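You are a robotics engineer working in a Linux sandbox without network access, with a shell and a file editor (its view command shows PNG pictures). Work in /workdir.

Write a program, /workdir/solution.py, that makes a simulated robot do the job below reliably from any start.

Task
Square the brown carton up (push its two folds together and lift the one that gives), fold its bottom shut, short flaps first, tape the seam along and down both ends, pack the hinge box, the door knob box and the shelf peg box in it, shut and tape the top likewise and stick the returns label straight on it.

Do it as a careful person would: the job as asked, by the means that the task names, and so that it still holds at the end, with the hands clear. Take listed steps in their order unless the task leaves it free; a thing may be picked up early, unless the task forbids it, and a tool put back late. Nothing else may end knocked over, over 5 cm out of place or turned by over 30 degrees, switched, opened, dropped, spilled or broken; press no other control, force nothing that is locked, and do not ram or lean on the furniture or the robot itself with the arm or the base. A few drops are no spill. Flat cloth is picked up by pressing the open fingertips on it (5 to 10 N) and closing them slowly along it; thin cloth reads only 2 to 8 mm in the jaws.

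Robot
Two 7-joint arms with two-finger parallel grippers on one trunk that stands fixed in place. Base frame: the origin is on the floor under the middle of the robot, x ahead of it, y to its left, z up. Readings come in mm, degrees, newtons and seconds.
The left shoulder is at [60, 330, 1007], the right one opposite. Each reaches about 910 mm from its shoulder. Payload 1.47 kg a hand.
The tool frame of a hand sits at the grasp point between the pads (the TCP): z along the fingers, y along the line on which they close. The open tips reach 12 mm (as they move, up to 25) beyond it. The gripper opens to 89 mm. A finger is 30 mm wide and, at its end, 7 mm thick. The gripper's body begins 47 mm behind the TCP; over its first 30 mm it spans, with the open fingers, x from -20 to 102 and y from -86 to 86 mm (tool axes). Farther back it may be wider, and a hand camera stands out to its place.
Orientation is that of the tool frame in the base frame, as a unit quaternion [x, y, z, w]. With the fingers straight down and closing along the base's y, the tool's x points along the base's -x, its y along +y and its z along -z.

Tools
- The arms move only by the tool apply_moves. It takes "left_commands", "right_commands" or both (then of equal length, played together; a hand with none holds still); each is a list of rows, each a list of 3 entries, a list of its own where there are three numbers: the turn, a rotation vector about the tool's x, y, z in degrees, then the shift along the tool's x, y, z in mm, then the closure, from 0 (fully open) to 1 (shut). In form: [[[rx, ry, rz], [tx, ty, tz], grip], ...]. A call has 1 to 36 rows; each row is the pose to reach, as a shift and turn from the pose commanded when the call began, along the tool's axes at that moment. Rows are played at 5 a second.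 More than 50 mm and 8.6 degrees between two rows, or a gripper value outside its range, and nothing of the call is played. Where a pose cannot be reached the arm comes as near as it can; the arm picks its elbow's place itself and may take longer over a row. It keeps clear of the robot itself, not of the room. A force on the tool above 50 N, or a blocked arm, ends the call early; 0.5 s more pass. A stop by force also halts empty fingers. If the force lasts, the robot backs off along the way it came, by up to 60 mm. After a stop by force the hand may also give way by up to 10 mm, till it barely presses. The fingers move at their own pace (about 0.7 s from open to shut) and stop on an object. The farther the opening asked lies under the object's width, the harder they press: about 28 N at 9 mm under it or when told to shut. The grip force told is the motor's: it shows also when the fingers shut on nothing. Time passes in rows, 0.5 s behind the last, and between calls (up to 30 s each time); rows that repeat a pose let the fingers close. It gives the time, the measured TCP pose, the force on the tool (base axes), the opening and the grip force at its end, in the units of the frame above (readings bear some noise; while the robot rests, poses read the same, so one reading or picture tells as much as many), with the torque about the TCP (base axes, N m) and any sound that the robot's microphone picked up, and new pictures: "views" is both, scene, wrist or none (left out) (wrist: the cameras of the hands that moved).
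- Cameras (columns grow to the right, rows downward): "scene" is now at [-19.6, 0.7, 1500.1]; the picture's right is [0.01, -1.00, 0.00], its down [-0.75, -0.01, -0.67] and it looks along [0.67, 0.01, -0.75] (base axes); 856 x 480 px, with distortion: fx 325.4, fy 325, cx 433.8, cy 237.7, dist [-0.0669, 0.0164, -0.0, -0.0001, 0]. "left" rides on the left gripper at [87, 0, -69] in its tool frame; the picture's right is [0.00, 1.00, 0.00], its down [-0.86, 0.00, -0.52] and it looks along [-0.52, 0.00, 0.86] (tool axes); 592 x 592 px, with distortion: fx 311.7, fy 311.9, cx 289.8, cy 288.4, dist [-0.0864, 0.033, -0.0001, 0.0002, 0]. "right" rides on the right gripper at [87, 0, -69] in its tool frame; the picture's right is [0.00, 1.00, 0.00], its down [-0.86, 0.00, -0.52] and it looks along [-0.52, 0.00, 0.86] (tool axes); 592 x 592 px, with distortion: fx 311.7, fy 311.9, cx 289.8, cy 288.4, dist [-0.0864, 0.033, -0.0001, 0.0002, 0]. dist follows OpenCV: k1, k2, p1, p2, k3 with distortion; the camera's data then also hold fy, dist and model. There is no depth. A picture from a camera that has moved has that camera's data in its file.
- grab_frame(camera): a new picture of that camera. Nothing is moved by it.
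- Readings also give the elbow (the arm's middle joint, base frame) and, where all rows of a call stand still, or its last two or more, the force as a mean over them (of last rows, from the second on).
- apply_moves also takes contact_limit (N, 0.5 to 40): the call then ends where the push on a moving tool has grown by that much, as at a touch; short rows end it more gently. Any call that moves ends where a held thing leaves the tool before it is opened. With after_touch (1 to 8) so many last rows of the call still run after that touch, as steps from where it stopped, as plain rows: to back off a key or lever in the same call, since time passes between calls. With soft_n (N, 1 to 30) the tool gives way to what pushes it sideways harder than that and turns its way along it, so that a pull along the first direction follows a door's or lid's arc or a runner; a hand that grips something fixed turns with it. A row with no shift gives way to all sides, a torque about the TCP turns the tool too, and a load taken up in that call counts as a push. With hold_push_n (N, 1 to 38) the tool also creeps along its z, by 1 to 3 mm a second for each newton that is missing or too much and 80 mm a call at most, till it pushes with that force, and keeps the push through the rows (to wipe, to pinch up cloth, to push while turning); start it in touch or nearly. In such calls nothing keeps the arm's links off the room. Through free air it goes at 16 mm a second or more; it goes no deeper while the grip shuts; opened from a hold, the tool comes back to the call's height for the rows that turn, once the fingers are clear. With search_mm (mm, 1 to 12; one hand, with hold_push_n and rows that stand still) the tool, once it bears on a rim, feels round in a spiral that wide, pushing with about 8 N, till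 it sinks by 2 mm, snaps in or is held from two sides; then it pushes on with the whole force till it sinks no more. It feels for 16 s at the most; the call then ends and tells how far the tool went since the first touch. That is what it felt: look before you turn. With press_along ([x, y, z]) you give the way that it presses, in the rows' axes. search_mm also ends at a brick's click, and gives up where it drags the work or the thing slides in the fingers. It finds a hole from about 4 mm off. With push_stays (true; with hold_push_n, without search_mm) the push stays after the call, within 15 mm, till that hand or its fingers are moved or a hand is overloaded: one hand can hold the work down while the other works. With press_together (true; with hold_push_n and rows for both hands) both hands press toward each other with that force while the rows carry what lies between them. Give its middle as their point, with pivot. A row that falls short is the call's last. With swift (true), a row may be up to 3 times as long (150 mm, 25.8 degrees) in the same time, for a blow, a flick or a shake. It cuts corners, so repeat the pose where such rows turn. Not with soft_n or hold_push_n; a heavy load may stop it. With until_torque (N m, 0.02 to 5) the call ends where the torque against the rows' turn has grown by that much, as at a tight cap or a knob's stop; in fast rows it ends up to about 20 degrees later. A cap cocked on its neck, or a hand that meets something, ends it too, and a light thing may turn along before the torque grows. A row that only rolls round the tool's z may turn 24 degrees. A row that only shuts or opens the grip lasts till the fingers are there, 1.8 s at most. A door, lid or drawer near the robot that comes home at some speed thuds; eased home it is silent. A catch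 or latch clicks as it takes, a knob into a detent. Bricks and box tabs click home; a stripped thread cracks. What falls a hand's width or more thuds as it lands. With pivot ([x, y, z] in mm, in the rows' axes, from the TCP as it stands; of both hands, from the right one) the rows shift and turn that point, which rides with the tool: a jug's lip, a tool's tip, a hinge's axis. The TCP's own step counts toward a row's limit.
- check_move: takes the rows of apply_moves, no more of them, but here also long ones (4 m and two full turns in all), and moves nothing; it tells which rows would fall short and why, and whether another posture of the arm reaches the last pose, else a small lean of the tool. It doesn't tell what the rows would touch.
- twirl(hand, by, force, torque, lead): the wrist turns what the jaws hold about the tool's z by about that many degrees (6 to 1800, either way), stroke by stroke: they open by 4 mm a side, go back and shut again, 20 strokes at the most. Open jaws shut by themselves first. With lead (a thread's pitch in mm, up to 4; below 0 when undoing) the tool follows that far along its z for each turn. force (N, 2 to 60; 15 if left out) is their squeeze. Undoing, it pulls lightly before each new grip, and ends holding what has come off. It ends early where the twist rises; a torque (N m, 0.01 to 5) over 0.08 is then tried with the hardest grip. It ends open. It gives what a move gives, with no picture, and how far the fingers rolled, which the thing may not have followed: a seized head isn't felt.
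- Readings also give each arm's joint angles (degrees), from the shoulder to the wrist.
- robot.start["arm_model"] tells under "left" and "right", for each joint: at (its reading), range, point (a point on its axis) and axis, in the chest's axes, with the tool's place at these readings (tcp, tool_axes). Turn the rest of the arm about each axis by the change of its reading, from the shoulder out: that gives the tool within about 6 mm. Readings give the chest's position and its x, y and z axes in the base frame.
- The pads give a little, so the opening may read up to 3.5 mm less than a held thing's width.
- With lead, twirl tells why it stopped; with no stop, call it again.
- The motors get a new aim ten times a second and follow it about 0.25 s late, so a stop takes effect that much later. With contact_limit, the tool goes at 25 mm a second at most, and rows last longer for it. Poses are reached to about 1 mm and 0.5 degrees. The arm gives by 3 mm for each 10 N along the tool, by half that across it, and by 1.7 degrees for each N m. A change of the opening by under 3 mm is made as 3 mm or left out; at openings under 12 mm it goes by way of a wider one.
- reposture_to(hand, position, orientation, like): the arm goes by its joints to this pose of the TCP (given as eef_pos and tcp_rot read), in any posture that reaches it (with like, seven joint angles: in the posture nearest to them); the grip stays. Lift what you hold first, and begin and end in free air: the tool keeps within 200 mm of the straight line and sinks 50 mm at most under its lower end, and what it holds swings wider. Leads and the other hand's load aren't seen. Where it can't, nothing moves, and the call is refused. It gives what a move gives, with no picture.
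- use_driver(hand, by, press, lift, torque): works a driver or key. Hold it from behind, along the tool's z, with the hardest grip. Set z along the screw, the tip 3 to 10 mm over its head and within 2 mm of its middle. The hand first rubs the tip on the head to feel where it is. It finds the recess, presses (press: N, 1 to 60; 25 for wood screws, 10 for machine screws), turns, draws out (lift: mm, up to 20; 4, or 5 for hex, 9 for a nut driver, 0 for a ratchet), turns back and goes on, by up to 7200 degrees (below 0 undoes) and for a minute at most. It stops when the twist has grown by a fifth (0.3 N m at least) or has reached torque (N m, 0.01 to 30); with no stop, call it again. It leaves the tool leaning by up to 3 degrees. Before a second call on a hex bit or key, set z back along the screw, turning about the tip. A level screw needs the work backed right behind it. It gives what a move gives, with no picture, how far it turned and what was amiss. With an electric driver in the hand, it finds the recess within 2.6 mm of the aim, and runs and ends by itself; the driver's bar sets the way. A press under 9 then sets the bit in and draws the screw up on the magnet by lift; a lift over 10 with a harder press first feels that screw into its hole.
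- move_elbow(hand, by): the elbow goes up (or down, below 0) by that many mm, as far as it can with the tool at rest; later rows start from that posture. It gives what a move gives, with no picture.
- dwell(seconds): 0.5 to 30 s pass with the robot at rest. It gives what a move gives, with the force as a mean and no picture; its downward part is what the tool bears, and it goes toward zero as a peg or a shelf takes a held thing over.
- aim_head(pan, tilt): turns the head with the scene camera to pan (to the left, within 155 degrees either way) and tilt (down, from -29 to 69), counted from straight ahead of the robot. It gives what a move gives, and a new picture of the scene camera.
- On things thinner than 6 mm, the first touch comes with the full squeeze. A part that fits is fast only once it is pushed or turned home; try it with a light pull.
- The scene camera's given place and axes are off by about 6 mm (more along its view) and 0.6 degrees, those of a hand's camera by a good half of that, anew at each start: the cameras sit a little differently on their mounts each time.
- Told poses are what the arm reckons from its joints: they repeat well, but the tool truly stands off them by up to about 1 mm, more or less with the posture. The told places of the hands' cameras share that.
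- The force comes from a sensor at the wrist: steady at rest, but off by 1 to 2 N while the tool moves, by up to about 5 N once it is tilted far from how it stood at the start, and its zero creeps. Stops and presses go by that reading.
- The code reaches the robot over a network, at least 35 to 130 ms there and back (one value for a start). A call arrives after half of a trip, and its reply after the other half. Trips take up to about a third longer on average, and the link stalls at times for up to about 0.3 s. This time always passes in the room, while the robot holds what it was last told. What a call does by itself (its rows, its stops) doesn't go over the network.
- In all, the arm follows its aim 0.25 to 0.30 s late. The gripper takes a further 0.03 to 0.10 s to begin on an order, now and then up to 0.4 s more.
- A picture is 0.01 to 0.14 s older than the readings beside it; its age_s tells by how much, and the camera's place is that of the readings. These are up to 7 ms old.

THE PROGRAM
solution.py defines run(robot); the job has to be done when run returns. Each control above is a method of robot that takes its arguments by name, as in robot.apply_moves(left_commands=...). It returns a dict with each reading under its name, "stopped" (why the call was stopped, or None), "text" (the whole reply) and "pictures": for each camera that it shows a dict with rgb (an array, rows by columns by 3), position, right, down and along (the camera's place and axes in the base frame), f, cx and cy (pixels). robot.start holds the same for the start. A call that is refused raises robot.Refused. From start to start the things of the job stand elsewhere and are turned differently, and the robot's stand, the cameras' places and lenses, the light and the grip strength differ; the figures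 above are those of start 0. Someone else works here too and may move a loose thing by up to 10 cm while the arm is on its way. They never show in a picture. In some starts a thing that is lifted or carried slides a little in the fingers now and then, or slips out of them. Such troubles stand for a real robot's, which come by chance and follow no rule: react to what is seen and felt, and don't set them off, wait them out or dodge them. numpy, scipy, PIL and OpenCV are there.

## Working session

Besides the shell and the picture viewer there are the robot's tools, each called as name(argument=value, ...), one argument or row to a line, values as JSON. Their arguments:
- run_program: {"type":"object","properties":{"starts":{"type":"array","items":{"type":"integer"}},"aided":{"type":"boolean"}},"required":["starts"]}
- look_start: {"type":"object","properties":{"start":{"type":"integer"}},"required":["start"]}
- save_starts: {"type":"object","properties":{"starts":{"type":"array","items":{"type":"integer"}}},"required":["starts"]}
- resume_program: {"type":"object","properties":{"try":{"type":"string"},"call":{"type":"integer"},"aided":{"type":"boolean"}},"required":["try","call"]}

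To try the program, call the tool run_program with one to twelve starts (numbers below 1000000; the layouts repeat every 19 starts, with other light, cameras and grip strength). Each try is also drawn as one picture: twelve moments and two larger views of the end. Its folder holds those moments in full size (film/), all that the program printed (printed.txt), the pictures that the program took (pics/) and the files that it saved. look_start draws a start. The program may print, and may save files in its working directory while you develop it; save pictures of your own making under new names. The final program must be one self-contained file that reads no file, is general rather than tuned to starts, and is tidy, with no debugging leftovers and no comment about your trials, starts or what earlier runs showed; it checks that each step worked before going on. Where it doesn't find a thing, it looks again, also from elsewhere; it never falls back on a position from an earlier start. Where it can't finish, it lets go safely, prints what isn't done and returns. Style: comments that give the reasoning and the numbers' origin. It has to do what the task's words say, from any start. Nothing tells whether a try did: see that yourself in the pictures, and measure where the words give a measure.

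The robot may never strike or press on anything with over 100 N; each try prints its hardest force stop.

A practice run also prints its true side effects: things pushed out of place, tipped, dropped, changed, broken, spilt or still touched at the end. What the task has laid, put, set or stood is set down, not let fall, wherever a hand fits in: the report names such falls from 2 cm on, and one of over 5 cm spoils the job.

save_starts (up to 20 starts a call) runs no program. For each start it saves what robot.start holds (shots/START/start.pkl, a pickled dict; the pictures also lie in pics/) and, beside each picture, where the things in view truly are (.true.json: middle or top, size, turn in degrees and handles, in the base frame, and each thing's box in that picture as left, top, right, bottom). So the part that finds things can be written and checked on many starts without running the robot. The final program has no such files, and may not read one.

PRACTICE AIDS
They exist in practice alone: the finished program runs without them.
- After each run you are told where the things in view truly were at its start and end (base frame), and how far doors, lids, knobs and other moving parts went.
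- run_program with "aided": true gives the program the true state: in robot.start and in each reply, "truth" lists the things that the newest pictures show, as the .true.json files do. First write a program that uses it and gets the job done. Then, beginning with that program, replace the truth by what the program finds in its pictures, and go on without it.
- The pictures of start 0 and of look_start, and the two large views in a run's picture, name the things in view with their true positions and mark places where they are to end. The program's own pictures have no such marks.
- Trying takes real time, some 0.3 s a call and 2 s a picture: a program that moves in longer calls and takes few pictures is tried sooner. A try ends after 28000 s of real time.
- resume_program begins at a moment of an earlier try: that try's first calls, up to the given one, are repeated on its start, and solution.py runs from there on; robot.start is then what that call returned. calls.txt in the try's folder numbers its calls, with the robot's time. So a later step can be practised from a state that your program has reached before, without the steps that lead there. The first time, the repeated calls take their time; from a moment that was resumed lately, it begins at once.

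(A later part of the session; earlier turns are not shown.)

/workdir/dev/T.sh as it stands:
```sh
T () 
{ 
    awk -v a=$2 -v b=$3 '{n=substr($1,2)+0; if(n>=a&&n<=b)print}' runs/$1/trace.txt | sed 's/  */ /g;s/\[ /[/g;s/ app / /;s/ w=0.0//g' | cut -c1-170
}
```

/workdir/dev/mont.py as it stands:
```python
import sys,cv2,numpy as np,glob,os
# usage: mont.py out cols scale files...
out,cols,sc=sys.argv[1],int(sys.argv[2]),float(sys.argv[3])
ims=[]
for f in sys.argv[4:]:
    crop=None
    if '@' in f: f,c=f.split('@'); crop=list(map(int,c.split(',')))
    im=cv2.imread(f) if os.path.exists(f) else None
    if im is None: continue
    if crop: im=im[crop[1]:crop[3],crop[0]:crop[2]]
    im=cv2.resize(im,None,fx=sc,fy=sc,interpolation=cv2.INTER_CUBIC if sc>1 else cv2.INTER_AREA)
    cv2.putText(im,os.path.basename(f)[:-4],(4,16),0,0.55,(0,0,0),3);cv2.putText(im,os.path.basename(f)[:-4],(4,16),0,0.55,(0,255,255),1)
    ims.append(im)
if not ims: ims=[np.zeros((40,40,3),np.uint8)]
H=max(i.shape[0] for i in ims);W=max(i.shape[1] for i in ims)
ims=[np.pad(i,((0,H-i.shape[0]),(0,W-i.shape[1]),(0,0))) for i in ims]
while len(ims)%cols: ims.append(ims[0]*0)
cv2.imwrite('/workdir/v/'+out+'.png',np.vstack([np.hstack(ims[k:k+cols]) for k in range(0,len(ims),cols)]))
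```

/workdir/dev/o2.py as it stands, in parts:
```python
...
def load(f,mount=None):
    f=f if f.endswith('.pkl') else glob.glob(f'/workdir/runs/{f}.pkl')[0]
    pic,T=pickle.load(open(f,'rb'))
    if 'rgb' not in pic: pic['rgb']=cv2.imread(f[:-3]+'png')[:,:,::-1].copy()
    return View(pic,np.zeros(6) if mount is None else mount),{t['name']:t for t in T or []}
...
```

```bash
cd /workdir; . dev/T.sh; T 080_start53 505 530 | cut -c1-170; echo; T 080_start52 644 684 | cut -c1-150; grep -E "hops|STRAIN" runs/080_start53/log.txt runs/079_start15/log.txt | sed 's/  */ /g' | cut -c1-200; python3 - <<'P'
import pickle
m=pickle.load(open('/workdir/shots/0/start.pkl','rb'))['arm_model']['right']; print(m['range'])
P
```

```text
#505 t=944 rep |l [453. 137.8 1127.3] F=[0. 0. -0.2] w=34.0 |r [546.7 -249.4 1016.1] F=[-0.3 0.3 7.3] w=22.0
#506 t=946 rep |l [447. 136.1 1123.4] F=[-0.3 0.5 -0.1] w=34.0 |r [546.7 -249.4 1016.1] F=[-0.2 0.3 7.3] w=22.0
#507 t=947 rep |l [444. 134. 1111.8] F=[-0.2 0.3 0.1] w=34.0 |r [546.7 -249.3 1016.1] F=[0.1 0.7 7.2] w=22.0
#508 t=950 |l [563.1 -206.4 890.9] F=[-0.1 0.6 0.2] |r [546.1 -249.6 1016.2] F=[-0.4 1.1 7.7] w=22.0
#509 t=953 |l [563.9 -206.6 843.7] F=[-0.2 0.4 0. ] |r [546.1 -249.6 1016.2] F=[-0.1 0.7 7.6] w=22.0
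#510 t=954 |l [563.6 -206.4 838.1] F=[-0.2 0.4 0.1] |r [546.1 -249.6 1016.2] F=[0. 0.7 7.7] w=22.0
#511 t=955 |l [563.5 -206.6 833.1] F=[-0.3 0.3 0.1] |r [546.1 -249.6 1016.2] F=[-0.2 0.8 7.9] w=22.0
#512 t=956 |l [563.8 -206.7 830.7] F=[-1. 1.1 2.7] |r [546.1 -249.6 1016.2] F=[-0.1 0.8 7.5] w=22.0
#513 t=957 |l [563.9 -206.6 829.5] F=[-2.2 2.4 6.7] |r [546.2 -249.5 1016.1] F=[0. 0.8 7.5] w=22.0
#514 t=958 |l [563.9 -206.6 829.2] F=[-2.9 3.3 9.3] |r [546. -249.5 1016. ] F=[0.3 0.8 7.4] w=22.0
#515 t=958 |l [563.9 -206.6 829.2] F=[-3.2 3.6 9.9] |r [546. -249.4 1016. ] F=[0. 0.6 7.1] w=22.0
#516 t=966 |l [564. -206.7 829.1] F=[-3.1 3. 9.8] |r [442.1 -80.5 986.1] F=[0.2 -0.7 4.5] w=22.4
#517 t=970 |l [564.2 -206.8 829.1] F=[-3.1 3.3 9.9] |r [409.9 -26.4 954.2] F=[-0.1 0.4 -4.2] w=22.0
#518 t=971 |l [564.2 -206.8 829.2] F=[-3.1 3.2 10. ] |r [411.3 -29.9 954.5] F=[-0.1 0.5 -4.1] w=22.0
#519 t=972 |l [564.2 -206.8 829.2] F=[-3.1 3.1 10. ] |r [413.3 -32.3 954.7] F=[-0.2 0.4 -4.1] w=22.0
#520 t=973 |l [564.2 -206.9 829.2] F=[-3.1 3. 10. ] |r [414.8 -35.2 954.3] F=[0. 0.4 -4.2] w=22.0
#521 t=974 |l [564.2 -206.9 829.2] F=[-2.9 3.1 9.9] |r [416.2 -38. 954.5] F=[-0.2 0.7 -4.2] w=22.0
#522 t=975 |l [564.2 -206.9 829.2] F=[-2.8 3. 9.7] |r [417.6 -39.4 954.5] F=[-1.5 2.4 -3.2] w=22.0
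#523 t=976 |l [564.3 -207. 829.2] F=[-2.8 2.6 9.7] |r [418.3 -40. 954.4] F=[-1.9 3. -3.5] w=22.0
#524 t=976 |l [564.4 -207.1 829.2] F=[-2.4 2.1 9.4] |r [418.5 -40.5 954.4] F=[-2.7 3.8 -2.7] w=22.0
#525 t=977 |l [564.6 -207.3 829.2] F=[-1.7 1.4 9.4] |r [419.1 -41.4 954.5] F=[-3.3 4.4 -2.6] w=22.0
#526 t=979 |l [564.7 -207.4 829.2] F=[-1.6 1.4 9.3] |r [419. -41.8 945.6] F=[-2.6 4.7 -2.6] w=22.0
#528 t=981 |l [564.9 -207.8 831.7] F=[0. -1. 2.4] w=16.0 |r [419.9 -43.7 945.1] F=[-1. 2.9 -4.1] w=22.0
#529 t=984 |l [545.6 -188.5 1002.6] F=[-0.5 -0.1 0.1] w=16.0 |r [420.4 -45.1 945.2] F=[-0.4 0.9 -4.1] w=22.0
#530 t=987 |l [447.2 130.1 1105.9] F=[-0.2 0.3 0.2] w=16.0 |r [420.6 -45. 945.2] F=[-0.3 1. -4.1] w=22.0

#645 t=1137 |r [642.2 -368.4 916. ] F=[-0.8 -0.2 -0.2] w=88.4
#646 t=1138 |l [480.1 128.9 1115. ] F=[0.6 -2.1 1.7] w=88.8
#647 t=1140 rep |l [459.3 169. 1024.2] F=[0.1 0.9 -0.1] w=88.8
#648 t=1142 rep |l [538.2 165.2 1119.5] F=[-2.8 3.2 -0.3] w=88.8
#649 t=1145 |l [696.2 -54.7 944.8] F=[-3.3 2.6 0.1] w=29.6
#652 t=1147 |l [696. -54.8 810.2] F=[-2.4 2.9 1.7] w=29.6
#653 t=1150 |l [724.8 -37.4 795.4] F=[-3.7 2.6 0.8] w=29.6 STOP
#655 t=1152 |l [724.8 -37.5 794. ] F=[-3.4 3. 2.2] w=45.6
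#656 t=1154 |l [697.8 -21.8 993. ] F=[-3.3 2.6 0. ] w=45.6
#657 t=1154 |l [698. -21.9 993.1] F=[-3.3 2.5 -0.1] w=45.6 |r [642.5 -368.4 916.4] F=[-1.5 -0.2 0.4] w=88.8
#658 t=1156 |l [698.1 -21.9 993. ] F=[-3.1 2.7 -0.1] w=45.6 |r [628.9 -367.1 1004.5] F=[-1.4 -0.3 0.2] w=88.8
#659 t=1158 |l [539.4 163.8 1116.4] F=[-3.4 2.9 -0.1] w=45.6 |r [461.8 -424.9 1104.2] F=[-1.3 -0.2 0.5] w=88.8
#660 t=1163 |l [576.8 149.7 1060.1] F=[-0.6 1.5 0.2] w=88.8 |r [577. -380.2 1061.9] F=[-1.4 -0.4 -0.3] w=88.8
#661 t=1164 |l [576.8 150.6 1061.3] F=[-0.6 1.2 0.3] w=88.4 |r [577.3 -380.1 1061.9] F=[-1.1 -0.1 -0.4] w=88.8
#664 t=1166 |l [560.5 186.8 1062.1] F=[-1.4 1.9 -0.2] w=88.4 |r [561. -342.9 1062.2] F=[-1.1 -0.3 -0.2] w=88.4
#667 t=1170 |l [560. 114.2 1061.4] F=[0.5 -0.4 0.9] w=88.4 |r [560.4 -416.6 1062.4] F=[-1.3 -0.5 0. ] w=88.8
#670 t=1171 |l [496.4 138.6 1109.8] F=[0.4 -0.5 1. ] w=88.8 |r [494.2 -432.5 1109.7] F=[-1.4 -0.3 0.4] w=88.8
#671 t=1174 |l [458.8 134.7 1112. ] F=[0.6 -1. 1.3] w=88.8 |r [460.2 -407.5 1109.9] F=[-1.2 -0.2 -0.2] w=88.8
#673 t=1176 |l [496.1 134.7 1112.8] F=[1.2 -1.8 1.3] w=88.8 |r [502. -408.2 1110.3] F=[-1.3 -0.3 -0.3] w=88.8
#674 t=1177 |l [456.7 129.7 1115.9] F=[0.7 -2. 1.7] w=88.8 |r [459. -408.8 1109.4] F=[-1.1 -0.1 -0.3] w=88.8
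#678 t=1179 |l [480.8 129.9 1115.5] F=[0.8 -1.9 1.8] w=88.8
#679 t=1184 |l [695.3 -55.7 946.8] F=[-3.3 2.8 0. ] w=29.6
#682 t=1187 |l [696.3 -53.5 809.5] F=[-2.2 2.8 1.3] w=29.6
#683 t=1189 |l [721.4 -38.3 795.6] F=[-3.4 3.5 1.6] w=29.6 STOP
runs/080_start53/log.txt:[13] #413 [14] #427 hops #428+8 l [ 21 -20 -18 126 52 72 -160] -> [-55 -24 62 98 21 94 165] strain 6.9
runs/080_start53/log.txt:[15] #450 hops #451+1 l [-38 -24 31 122 61 86 121] -> [-48 -31 50 109 34 82 147] strain 6.8
runs/079_start15/log.txt:[13] #456 [14] #470 [15] #494 hops #495+1 l [ 6 -20 -4 123 50 74 130] -> [-48 -31 50 110 34 82 148] strain 6.8
[[-175.0, 175.0], [-116.0, 118.0], [-175.0, 175.0], [-3.0, 181.0], [-175.0, 175.0], [-95.0, 178.0], [-175.0, 175.0]]
```

```bash
cd /workdir/runs/080_start52 && ls | grep -E "^06[4-8].*png" | tr '\n' ' '; python3 ../../dev/mont.py a 3 0.9 $(ls 065[0-4]_*.png 068[0-4]_*.png)
```

```text
0640_scene.png 0644_right.png 0650_left.png 0651_scene.png 0654_scene.png 0662_left.png 0663_right.png 0665_left.png 0666_right.png 0668_left.png 0669_right.png 0672_scene.png 0675_left.png 0676_right.png 0677_scene.png 0680_left.png 0681_scene.png 0684_scene.png 
```

View /workdir/v/a.png

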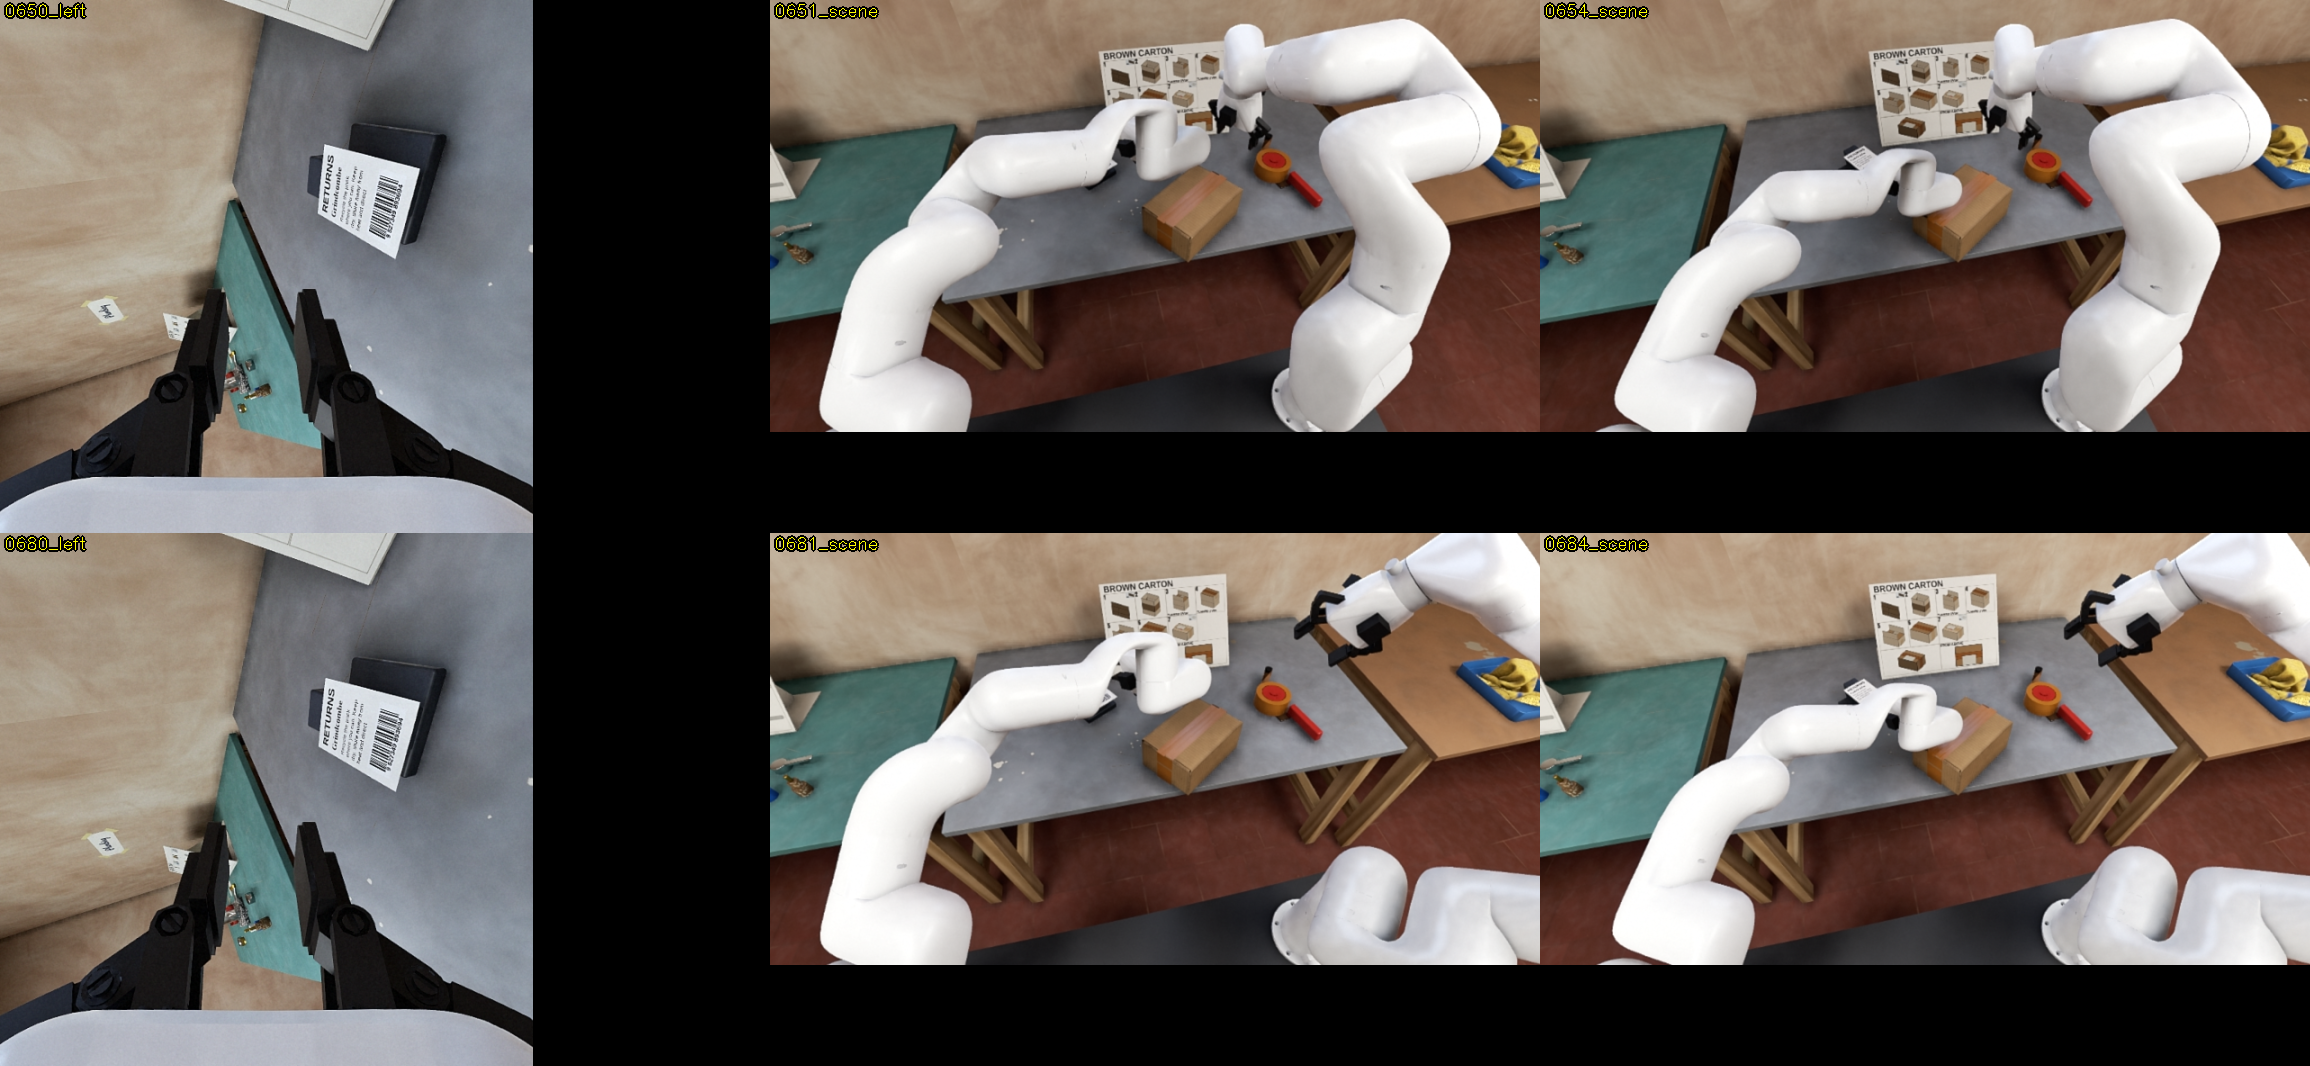

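```bash
cd /workdir; ls; wc -l src/*; ls runs | tail -20
```

```text
__pycache__
dev
pics
runs
shots
solution.py
src
start0
v
  106 src/01_core.py
   85 src/02_arm.py
  206 src/03_body.py
  374 src/04_vision.py
   98 src/05_plan.py
  163 src/06_hands.py
  855 src/07_job.py
 1887 total
079_start18
079_start20
079_start22
079_start27
079_start30
079_start40
079_start42
079_start43
080_start10
080_start19
080_start25
080_start28
080_start31
080_start32
080_start35
080_start41
080_start42
080_start46
080_start52
080_start53
```

```bash
cd /workdir; cat src/01_core.py src/02_arm.py src/03_body.py
```

```text
"""Make up a flat carton, pack three small boxes in it, tape it shut and label it.

Lengths are in mm, angles in degrees, forces in N, places in the base frame.
A pose is (position, orientation matrix); a waypoint may add the grip's closure.
"""
import re
from contextlib import suppress

import cv2
import numpy as np
from scipy.spatial.transform import Rotation

LEFT, RIGHT = HANDS = ('left', 'right')
SIDE = {LEFT: 1, RIGHT: -1}
X, Y, UP = np.eye(3)


class Trouble(Exception):
    """A step did not work; the text says what was seen or felt."""


class Shortfall(Trouble):
    """A hand did not get as far as it was sent."""


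def require(condition, otherwise):
    if not condition:
        raise Trouble(otherwise)


# ---------------------------------------------------------------- geometry

def vec(*values):
    return np.array(values, float)


def norm(v):
    return np.linalg.norm(v, axis=-1)


def unit(v):
    return v / norm(v)[..., None]


def sin(degrees):
    return np.sin(np.radians(degrees))


def cos(degrees):
    return np.cos(np.radians(degrees))


def heading(yaw):
    return vec(cos(yaw), sin(yaw), 0)


def yaw_of(v):
    return np.degrees(np.arctan2(v[1], v[0]))


def wrap(degrees, period=360):
    return (degrees + period / 2) % period - period / 2


def at_height(p, z):
    return vec(p[0], p[1], z)


def turn(axis, degrees):
    return Rotation.from_rotvec(unit(axis) * np.radians(degrees)).as_matrix()


def rotvec(R):
    return Rotation.from_matrix(R).as_rotvec()


def angle_between(Ra, Rb):
    return np.degrees(norm(rotvec(Ra.T @ Rb)))


def frame(fingers, camera_side):
    """Tool orientation: fingers along one direction, the camera towards another."""
    z = unit(fingers)
    x = unit(camera_side - z * (camera_side @ z))
    return np.column_stack([x, np.cross(z, x), z])


def steps_between(a, b, step, swing):
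    return max(1, int(np.ceil(max(norm(b[0] - a[0]) / step, angle_between(a[1], b[1]) / swing))))


def between(a, b, count):
    """The poses that lead from a to b in so many even steps."""
    r = rotvec(a[1].T @ b[1])
    return [(a[0] + (b[0] - a[0]) * t, a[1] @ Rotation.from_rotvec(r * t).as_matrix())
            for t in np.arange(1, count + 1) / count]


def shifted(pose, by):
    return (pose[0] + by, *pose[1:])


def swung(pose, centre, axis, degrees):
    """A pose turned about an axis through a point."""
    R = turn(axis, degrees)
    return (centre + R @ (pose[0] - centre), R @ pose[1], *pose[2:])


# ---------------------------------------------------------------- the arms

class Arm:
    """Foresees an arm's joints along a path, for many postures at once.

    The robot follows rows with the least joint motion, so a damped least-squares
    step per row tells beforehand whether a path would wind a joint into its limit
    or pass a singular posture, where the wrist may swing the wrong way round.
    """
    LEVER = 300     # mm that weigh as much as one radian; about a link's length
    STRETCH = 638   # shoulder to wrist, 10 short of the straight arm

    def __init__(self, start, hand):
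        model = start['arm_model'][hand]
        chest, axes = np.array(start['chest position']), np.array(start['chest axes'])
        self.side = SIDE[hand]
        self.zero = np.array(model['at'])
        self.low, self.high = np.array(model['range']).T
        self.points = chest + np.array(model['point']) @ axes
        self.axes = unit(np.array(model['axis']) @ axes)
        self.tcp = chest + np.array(model['tcp']) @ axes
        self.tool = Rotation.from_matrix((np.array(model['tool_axes']) @ axes).T).as_matrix()
        self.shoulder = self.points[0]
        self.wrist = self.tool.T @ (self.points[5] - self.tcp)

    def within_reach(self, waypoint):
        """Leans a waypoint about the fingertips, as far as the arm's length asks; mostly not at all."""
        tip = waypoint[0] + 25 * waypoint[1][:, 2]
        for _ in range(4):
            place, R = waypoint[:2]
            span = R.T @ (self.shoulder - place)
            excess = np.hypot(norm(span[:2]) - norm(self.wrist[:2]), span[2] - self.wrist[2]) - self.STRETCH
            if excess > 0.3:        # a degree brings the wrist about 4.3 nearer
                waypoint = swung(waypoint, tip, np.cross(R[:, 2], tip - self.shoulder), min(excess / 4.3, 12))
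        return waypoint

    def forward(self, q):
        """Tool places, tool axes, Jacobians and joint places for the postures q."""
        R, t = np.tile(np.eye(3), (len(q), 1, 1)), np.zeros((len(q), 3))
        points, axes = [], []
        for point, axis, angle in zip(self.points, self.axes, np.radians(q - self.zero).T):
            points.append(R @ point + t)
            axes.append(R @ axis)
            R = R @ Rotation.from_rotvec(angle[:, None] * axis).as_matrix()
            t = points[-1] - R @ point
        points, axes, p = np.stack(points, 1), np.stack(axes, 1), R @ self.tcp + t
        J = np.concatenate([np.cross(axes, p[:, None] - points) / self.LEVER, axes], 2)
        return p, R @ self.tool, J.transpose(0, 2, 1), points

    def approach(self, q, pose, rounds, damping=1e-4):
        for _ in range(rounds):
            p, R, J, points = self.forward(q)
            error = np.hstack([(pose[0] - p) / self.LEVER, rotvec(pose[1] @ R.transpose(0, 2, 1))])
            JJ = J @ J.transpose(0, 2, 1)
            dq = J.transpose(0, 2, 1) @ np.linalg.solve(JJ + damping * np.eye(6), error[..., None])
            dq = np.degrees(dq[..., 0])
            dq /= np.maximum(1, np.abs(dq).max(1, keepdims=True) / 20)
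            q = np.clip(q + dq, self.low, self.high)
        return q, norm(error) * self.LEVER, JJ, points

    def follow(self, q, start, way):
        """The postures at the way's end, and the worst strain met on it (0 is easy)."""
        worst, way = np.zeros(len(q)), [self.within_reach(pose) for pose in way]
        for a, b in zip([start, *way], way):
            for pose in between(a, b, steps_between(a, b, 40, 8)):
                q, miss, JJ, points = self.approach(q, pose, 3)
                room = np.minimum(q - self.low, self.high - q).min(1)
                agility = np.sqrt(np.abs(np.linalg.eigvalsh(JJ)[:, 0]))
                elbow = points[:, 3] - self.shoulder
                strain = (np.maximum(0, miss - 1) * 2 + np.maximum(0, 15 - room) / 5
                          + np.maximum(0, 0.16 - agility) * 20
                          # the elbow belongs up and out, off the bench and the head
                          + np.maximum(0, 60 - elbow[:, 2]) / 40
                          + np.maximum(0, -self.side * elbow[:, 1] - np.maximum(90, elbow[:, 0])) / 30)
                worst = np.maximum(worst, strain)
        return q, worst

    def postures(self, pose):
        """A spread of the postures that reach a pose, the upper arm not thrown backward."""
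        spread = np.random.default_rng(0).uniform(-1, 1, (240, 7))
        seeds = vec(0, 30, 0, 90, 0, 20, 0) + spread * vec(70, 30, 70, 40, 110, 70, 170)
        q, miss, _, _ = self.approach(seeds, pose, 30, 2e-3)
        return q[miss < 1]


# ---------------------------------------------------------------- moving

FULL_OPENING = 88.8
# Each hand changes its posture at a porch on its own side, 160 above the standing
# carton's flaps; from there it hides nothing on the bench from the head's camera.
PORCH = {LEFT: vec(450, 150, 1130), RIGHT: vec(450, -420, 1130)}
GUN_NOSE = vec(150, 0, 150)     # in the tool's frame; only the gun is ever carried to a porch


def closure(opening):
    return 1 - opening / FULL_OPENING


def fingertips(place, R, opening=0):
    """The waypoint that puts the tips' middle at a place; they reach farther as they shut."""
    beyond = np.interp(opening, (0, 44, 67, FULL_OPENING), (25.6, 24.8, 20.5, 13))
    return place - beyond * R[:, 2], R, closure(opening)


def camera_pose(place, target, top):
    """The tool pose that has the hand's camera look from a place at a target."""
    R = frame(target - place, top) @ turn(Y, 31.3)      # the camera's tilt on the hand
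    return place - R @ vec(87, 0, -69), R


class Body:
    """The two hands, moved by waypoints in the base frame."""

    def __init__(self, robot):
        self.robot, self.reading = robot, robot.start
        self.arms = {hand: Arm(robot.start, hand) for hand in HANDS}
        self.aim = {hand: (*self.pose(hand), max(0, closure(self.width(hand)))) for hand in HANDS}
        self.load = {}      # hand -> the width of what it carries

    def pose(self, hand):
        return (np.array(self.reading[f'{hand}_eef_pos']),
                Rotation.from_quat(self.reading[f'{hand}_tcp_rot']).as_matrix())

    def tip(self, hand):
        """The middle of the shut fingers' tips."""
        place, R = self.pose(hand)
        return place + 25.6 * R[:, 2]

    def outward(self, hand, place):
        """The level direction from a shoulder to a place."""
        return unit(at_height(place - self.arms[hand].shoulder, 0))

    def roll(self, hand, pose):
        """How far the camera's side is turned from outward; the wrist's range ends near 180."""
        return wrap(yaw_of(pose[1][:, 0]) - yaw_of(self.outward(hand, pose[0])))

    def force(self, hand):
        return np.array(self.reading[f'{hand}_ft_force'])

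    def width(self, hand):
        return self.reading[f'{hand}_width']

    def joints(self, hand):
        return np.array([self.reading[f'{hand}_joint angles']])

    def settle(self, *hands):
        """Counts further moves from where the hands are, which also takes out their sag."""
        for hand in hands:
            self.aim[hand] = (*self.pose(hand), self.aim[hand][2])

    def note(self, reading):
        """Takes in a reply. Jaws that have closed on by some mm have lost their load."""
        self.reading = reading
        for hand, width in self.load.items():
            if self.width(hand) < width - 3:
                del self.load[hand]
                raise Trouble(f'the {hand} hand lost what it carried')

    def commands(self, hand, rows):
        p0, R0, _ = self.aim[hand]
        return [[np.degrees(rotvec(R0.T @ R)).tolist(), (R0.T @ (p - p0)).tolist(), float(grip)]
                for p, R, grip in rows]

    def play(self, rows, **options):
        """Plays equally many rows for each hand; tells whether they ended at a touch."""
        while any(rows.values()):
            commands = {f'{hand}_commands': self.commands(hand, rows[hand][:36]) for hand in rows}
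            self.note(self.robot.apply_moves(**commands, **options))
            self.aim.update({hand: rows[hand][:36][-1] for hand in rows})
            stop, played = self.reading['stopped'], 36
            if stop:
                self.settle(*HANDS)
                if 'as much as was asked' in stop:
                    return True
                # a flap that the fingers leave counts as a lost thing too, but does no harm
                require('left the tool' in stop, stop)
                played = int(re.search(r'row (\d+)', stop)[1])
                self.move({hand: [rows[hand][played - 1]] for hand in rows})
            for hand in rows:
                (p, R), (aimed_p, aimed_R, _) = self.pose(hand), self.aim[hand]
                # an arm gives by about 1.3 mm for each newton; more than that is a shortfall
                if (norm(p - aimed_p) > 12 + 1.3 * norm(self.force(hand))
                        or angle_between(R, aimed_R) > 10):
                    self.settle(hand)
                    raise Shortfall(f'the {hand} hand fell short of its aim')
            rows = {hand: rows[hand][played:] for hand in rows}
        return False

    def move(self, ways, step=45, swing=8, **options):
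        """Takes the hands together through their waypoints, by so much a row at most."""
        rows, now = {hand: [] for hand in ways}, dict(self.aim)
        for goals in zip(*[map(self.arms[hand].within_reach, way) for hand, way in ways.items()]):
            count = max(steps_between(now[hand], goal, step, swing) for hand, goal in zip(ways, goals))
            for hand, goal in zip(ways, goals):
                grip = goal[2] if len(goal) > 2 and hand not in self.load else now[hand][2]
                rows[hand] += [(*pose, grip) for pose in between(now[hand], goal, count)]
                now[hand] = rows[hand][-1]
        return self.play(rows, **options)

    def go(self, hand, *way, **options):
        return self.move({hand: way}, **options)

    def shift(self, by, **options):
        return self.move({hand: [shifted(self.aim[hand], by[hand])] for hand in by}, **options)

    def grip(self, opening, *hands):
        self.play({hand: [(*self.aim[hand][:2], closure(opening))] for hand in hands})

    def press(self, hand, newtons, unloaded, way=-UP):
        """Moves a hand on till it pushes that hard, counted from its reading in free air."""
        for _ in range(20):
            lack = newtons + (self.force(hand) - unloaded) @ way
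            if abs(lack) < 1.5:
                return
            self.shift({hand: np.clip(lack / 1.8, -5, 5) * way})    # about 1.8 N for each mm
        raise Trouble(f'the {hand} hand finds nothing to press on')

    def porch(self, hand, pose):
        """The porch's pose for a work pose: the tool turns with the arm, so the wrist need not."""
        swing = yaw_of(self.outward(hand, PORCH[hand])) - yaw_of(self.outward(hand, pose[0]))
        R = turn(UP, swing) @ pose[1]
        # a level hand keeps its wrist off the chest, and the gun hangs clear of the carton
        return PORCH[hand] + 100 * max(0, R[0, 2]) * X + 70 * (hand in self.load) * UP, R

    def retreat(self, hand):
        """The porch, with the tool rolled if that makes the way there easier."""
        place, R = self.porch(hand, self.aim[hand])
        return min([(place, turn(UP, roll) @ R) for roll in (0, -20, 20, -40, 40)], key=lambda pose: round(
            self.arms[hand].follow(self.joints(hand), self.aim[hand], [pose])[1][0]))

    def travel(self, ways):
        """Brings the hands by their porches to their ways' starts, in postures fit for the rest."""
        with suppress(Shortfall):       # near the porch will do, since the posture changes next
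            self.move({hand: [self.retreat(hand)] for hand in ways})
        for hand, way in ways.items():
            self.change_posture(hand, way)
        self.move({hand: [self.porch(hand, way[0]), way[0]] for hand, way in ways.items()})
        self.settle(*ways)

    def burden(self, hand, q, start, way):
        """How hard a way is in the postures q, from the porch and back; plain postures are preferred."""
        arm, risen = self.arms[hand], at_height(way[-1][0], max(way[-1][0][2], 980))
        end, strain = arm.follow(q, start, [self.porch(hand, way[0]), *way, (risen, way[-1][1])])
        back = arm.follow(end, (risen, way[-1][1]), [self.porch(hand, way[-1])])[1]
        return strain + np.minimum(back, 6) / 4 + q[:, :6] ** 2 @ (3, 1, 1, 0, 1, 0) / 200 ** 2

    def easiest(self, hand, ways):
        """Of several ways to do a thing, the one with the least strain and turning."""
        def cost(way):
            porch = self.porch(hand, way[0])
            turning = sum(angle_between(a[1], b[1]) for a, b in zip(way, way[1:]))
            return self.burden(hand, self.arms[hand].postures(porch), porch, way).min() + turning / 180

        require(ways, f'the {hand} hand has no way to get there')
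        return min(ways, key=cost)

    def change_posture(self, hand, way):
        """Goes to the way's porch by the joints, if the way is easier in another posture."""
        arm, now, pose = self.arms[hand], self.joints(hand), self.porch(hand, way[0])
        as_it_is = self.burden(hand, now, self.aim[hand], way)[0]
        if as_it_is < 0.7:
            return
        goals = arm.postures(pose)
        cost = self.burden(hand, goals, pose, way) + np.abs(goals - now).sum(1) / 1000
        for share in np.linspace(0, 1, 13):
            p, R, _, _ = arm.forward(now + share * (goals - now))
            for point in (p, p + R @ (GUN_NOSE if hand in self.load else vec(0, 0, 25))):
                # on the way it stays over the carton, before the chest and off the other arm
                cost += 10 * ((point[:, 2] < 1010) | (point[:, 0] < 230)
                              | (arm.side * (point[:, 1] + 130) < 40))
        if len(goals) and cost.min() < as_it_is - 0.15:
            self.hop(hand, now[0], goals[cost.argmin()])

    def hop(self, hand, start, goal):
        """Leads the arm along a straight line in its joints; the robot refuses wide swings."""
        if np.abs(goal - start).max() <= 60:
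            p, R, _, _ = self.arms[hand].forward(goal[None])
            try:
                self.note(self.robot.reposture_to(
                    hand=hand, position=p[0].tolist(), like=goal.tolist(),
                    orientation=Rotation.from_matrix(R[0]).as_quat().tolist()))
            except self.robot.Refused:
                require(np.abs(goal - start).max() > 10, f'the {hand} arm found no way to its posture')
            else:
                self.settle(hand)
                require(not self.reading['stopped'], self.reading['stopped'])
                return
        self.hop(hand, start, (start + goal) / 2)
        self.hop(hand, (start + goal) / 2, goal)
```

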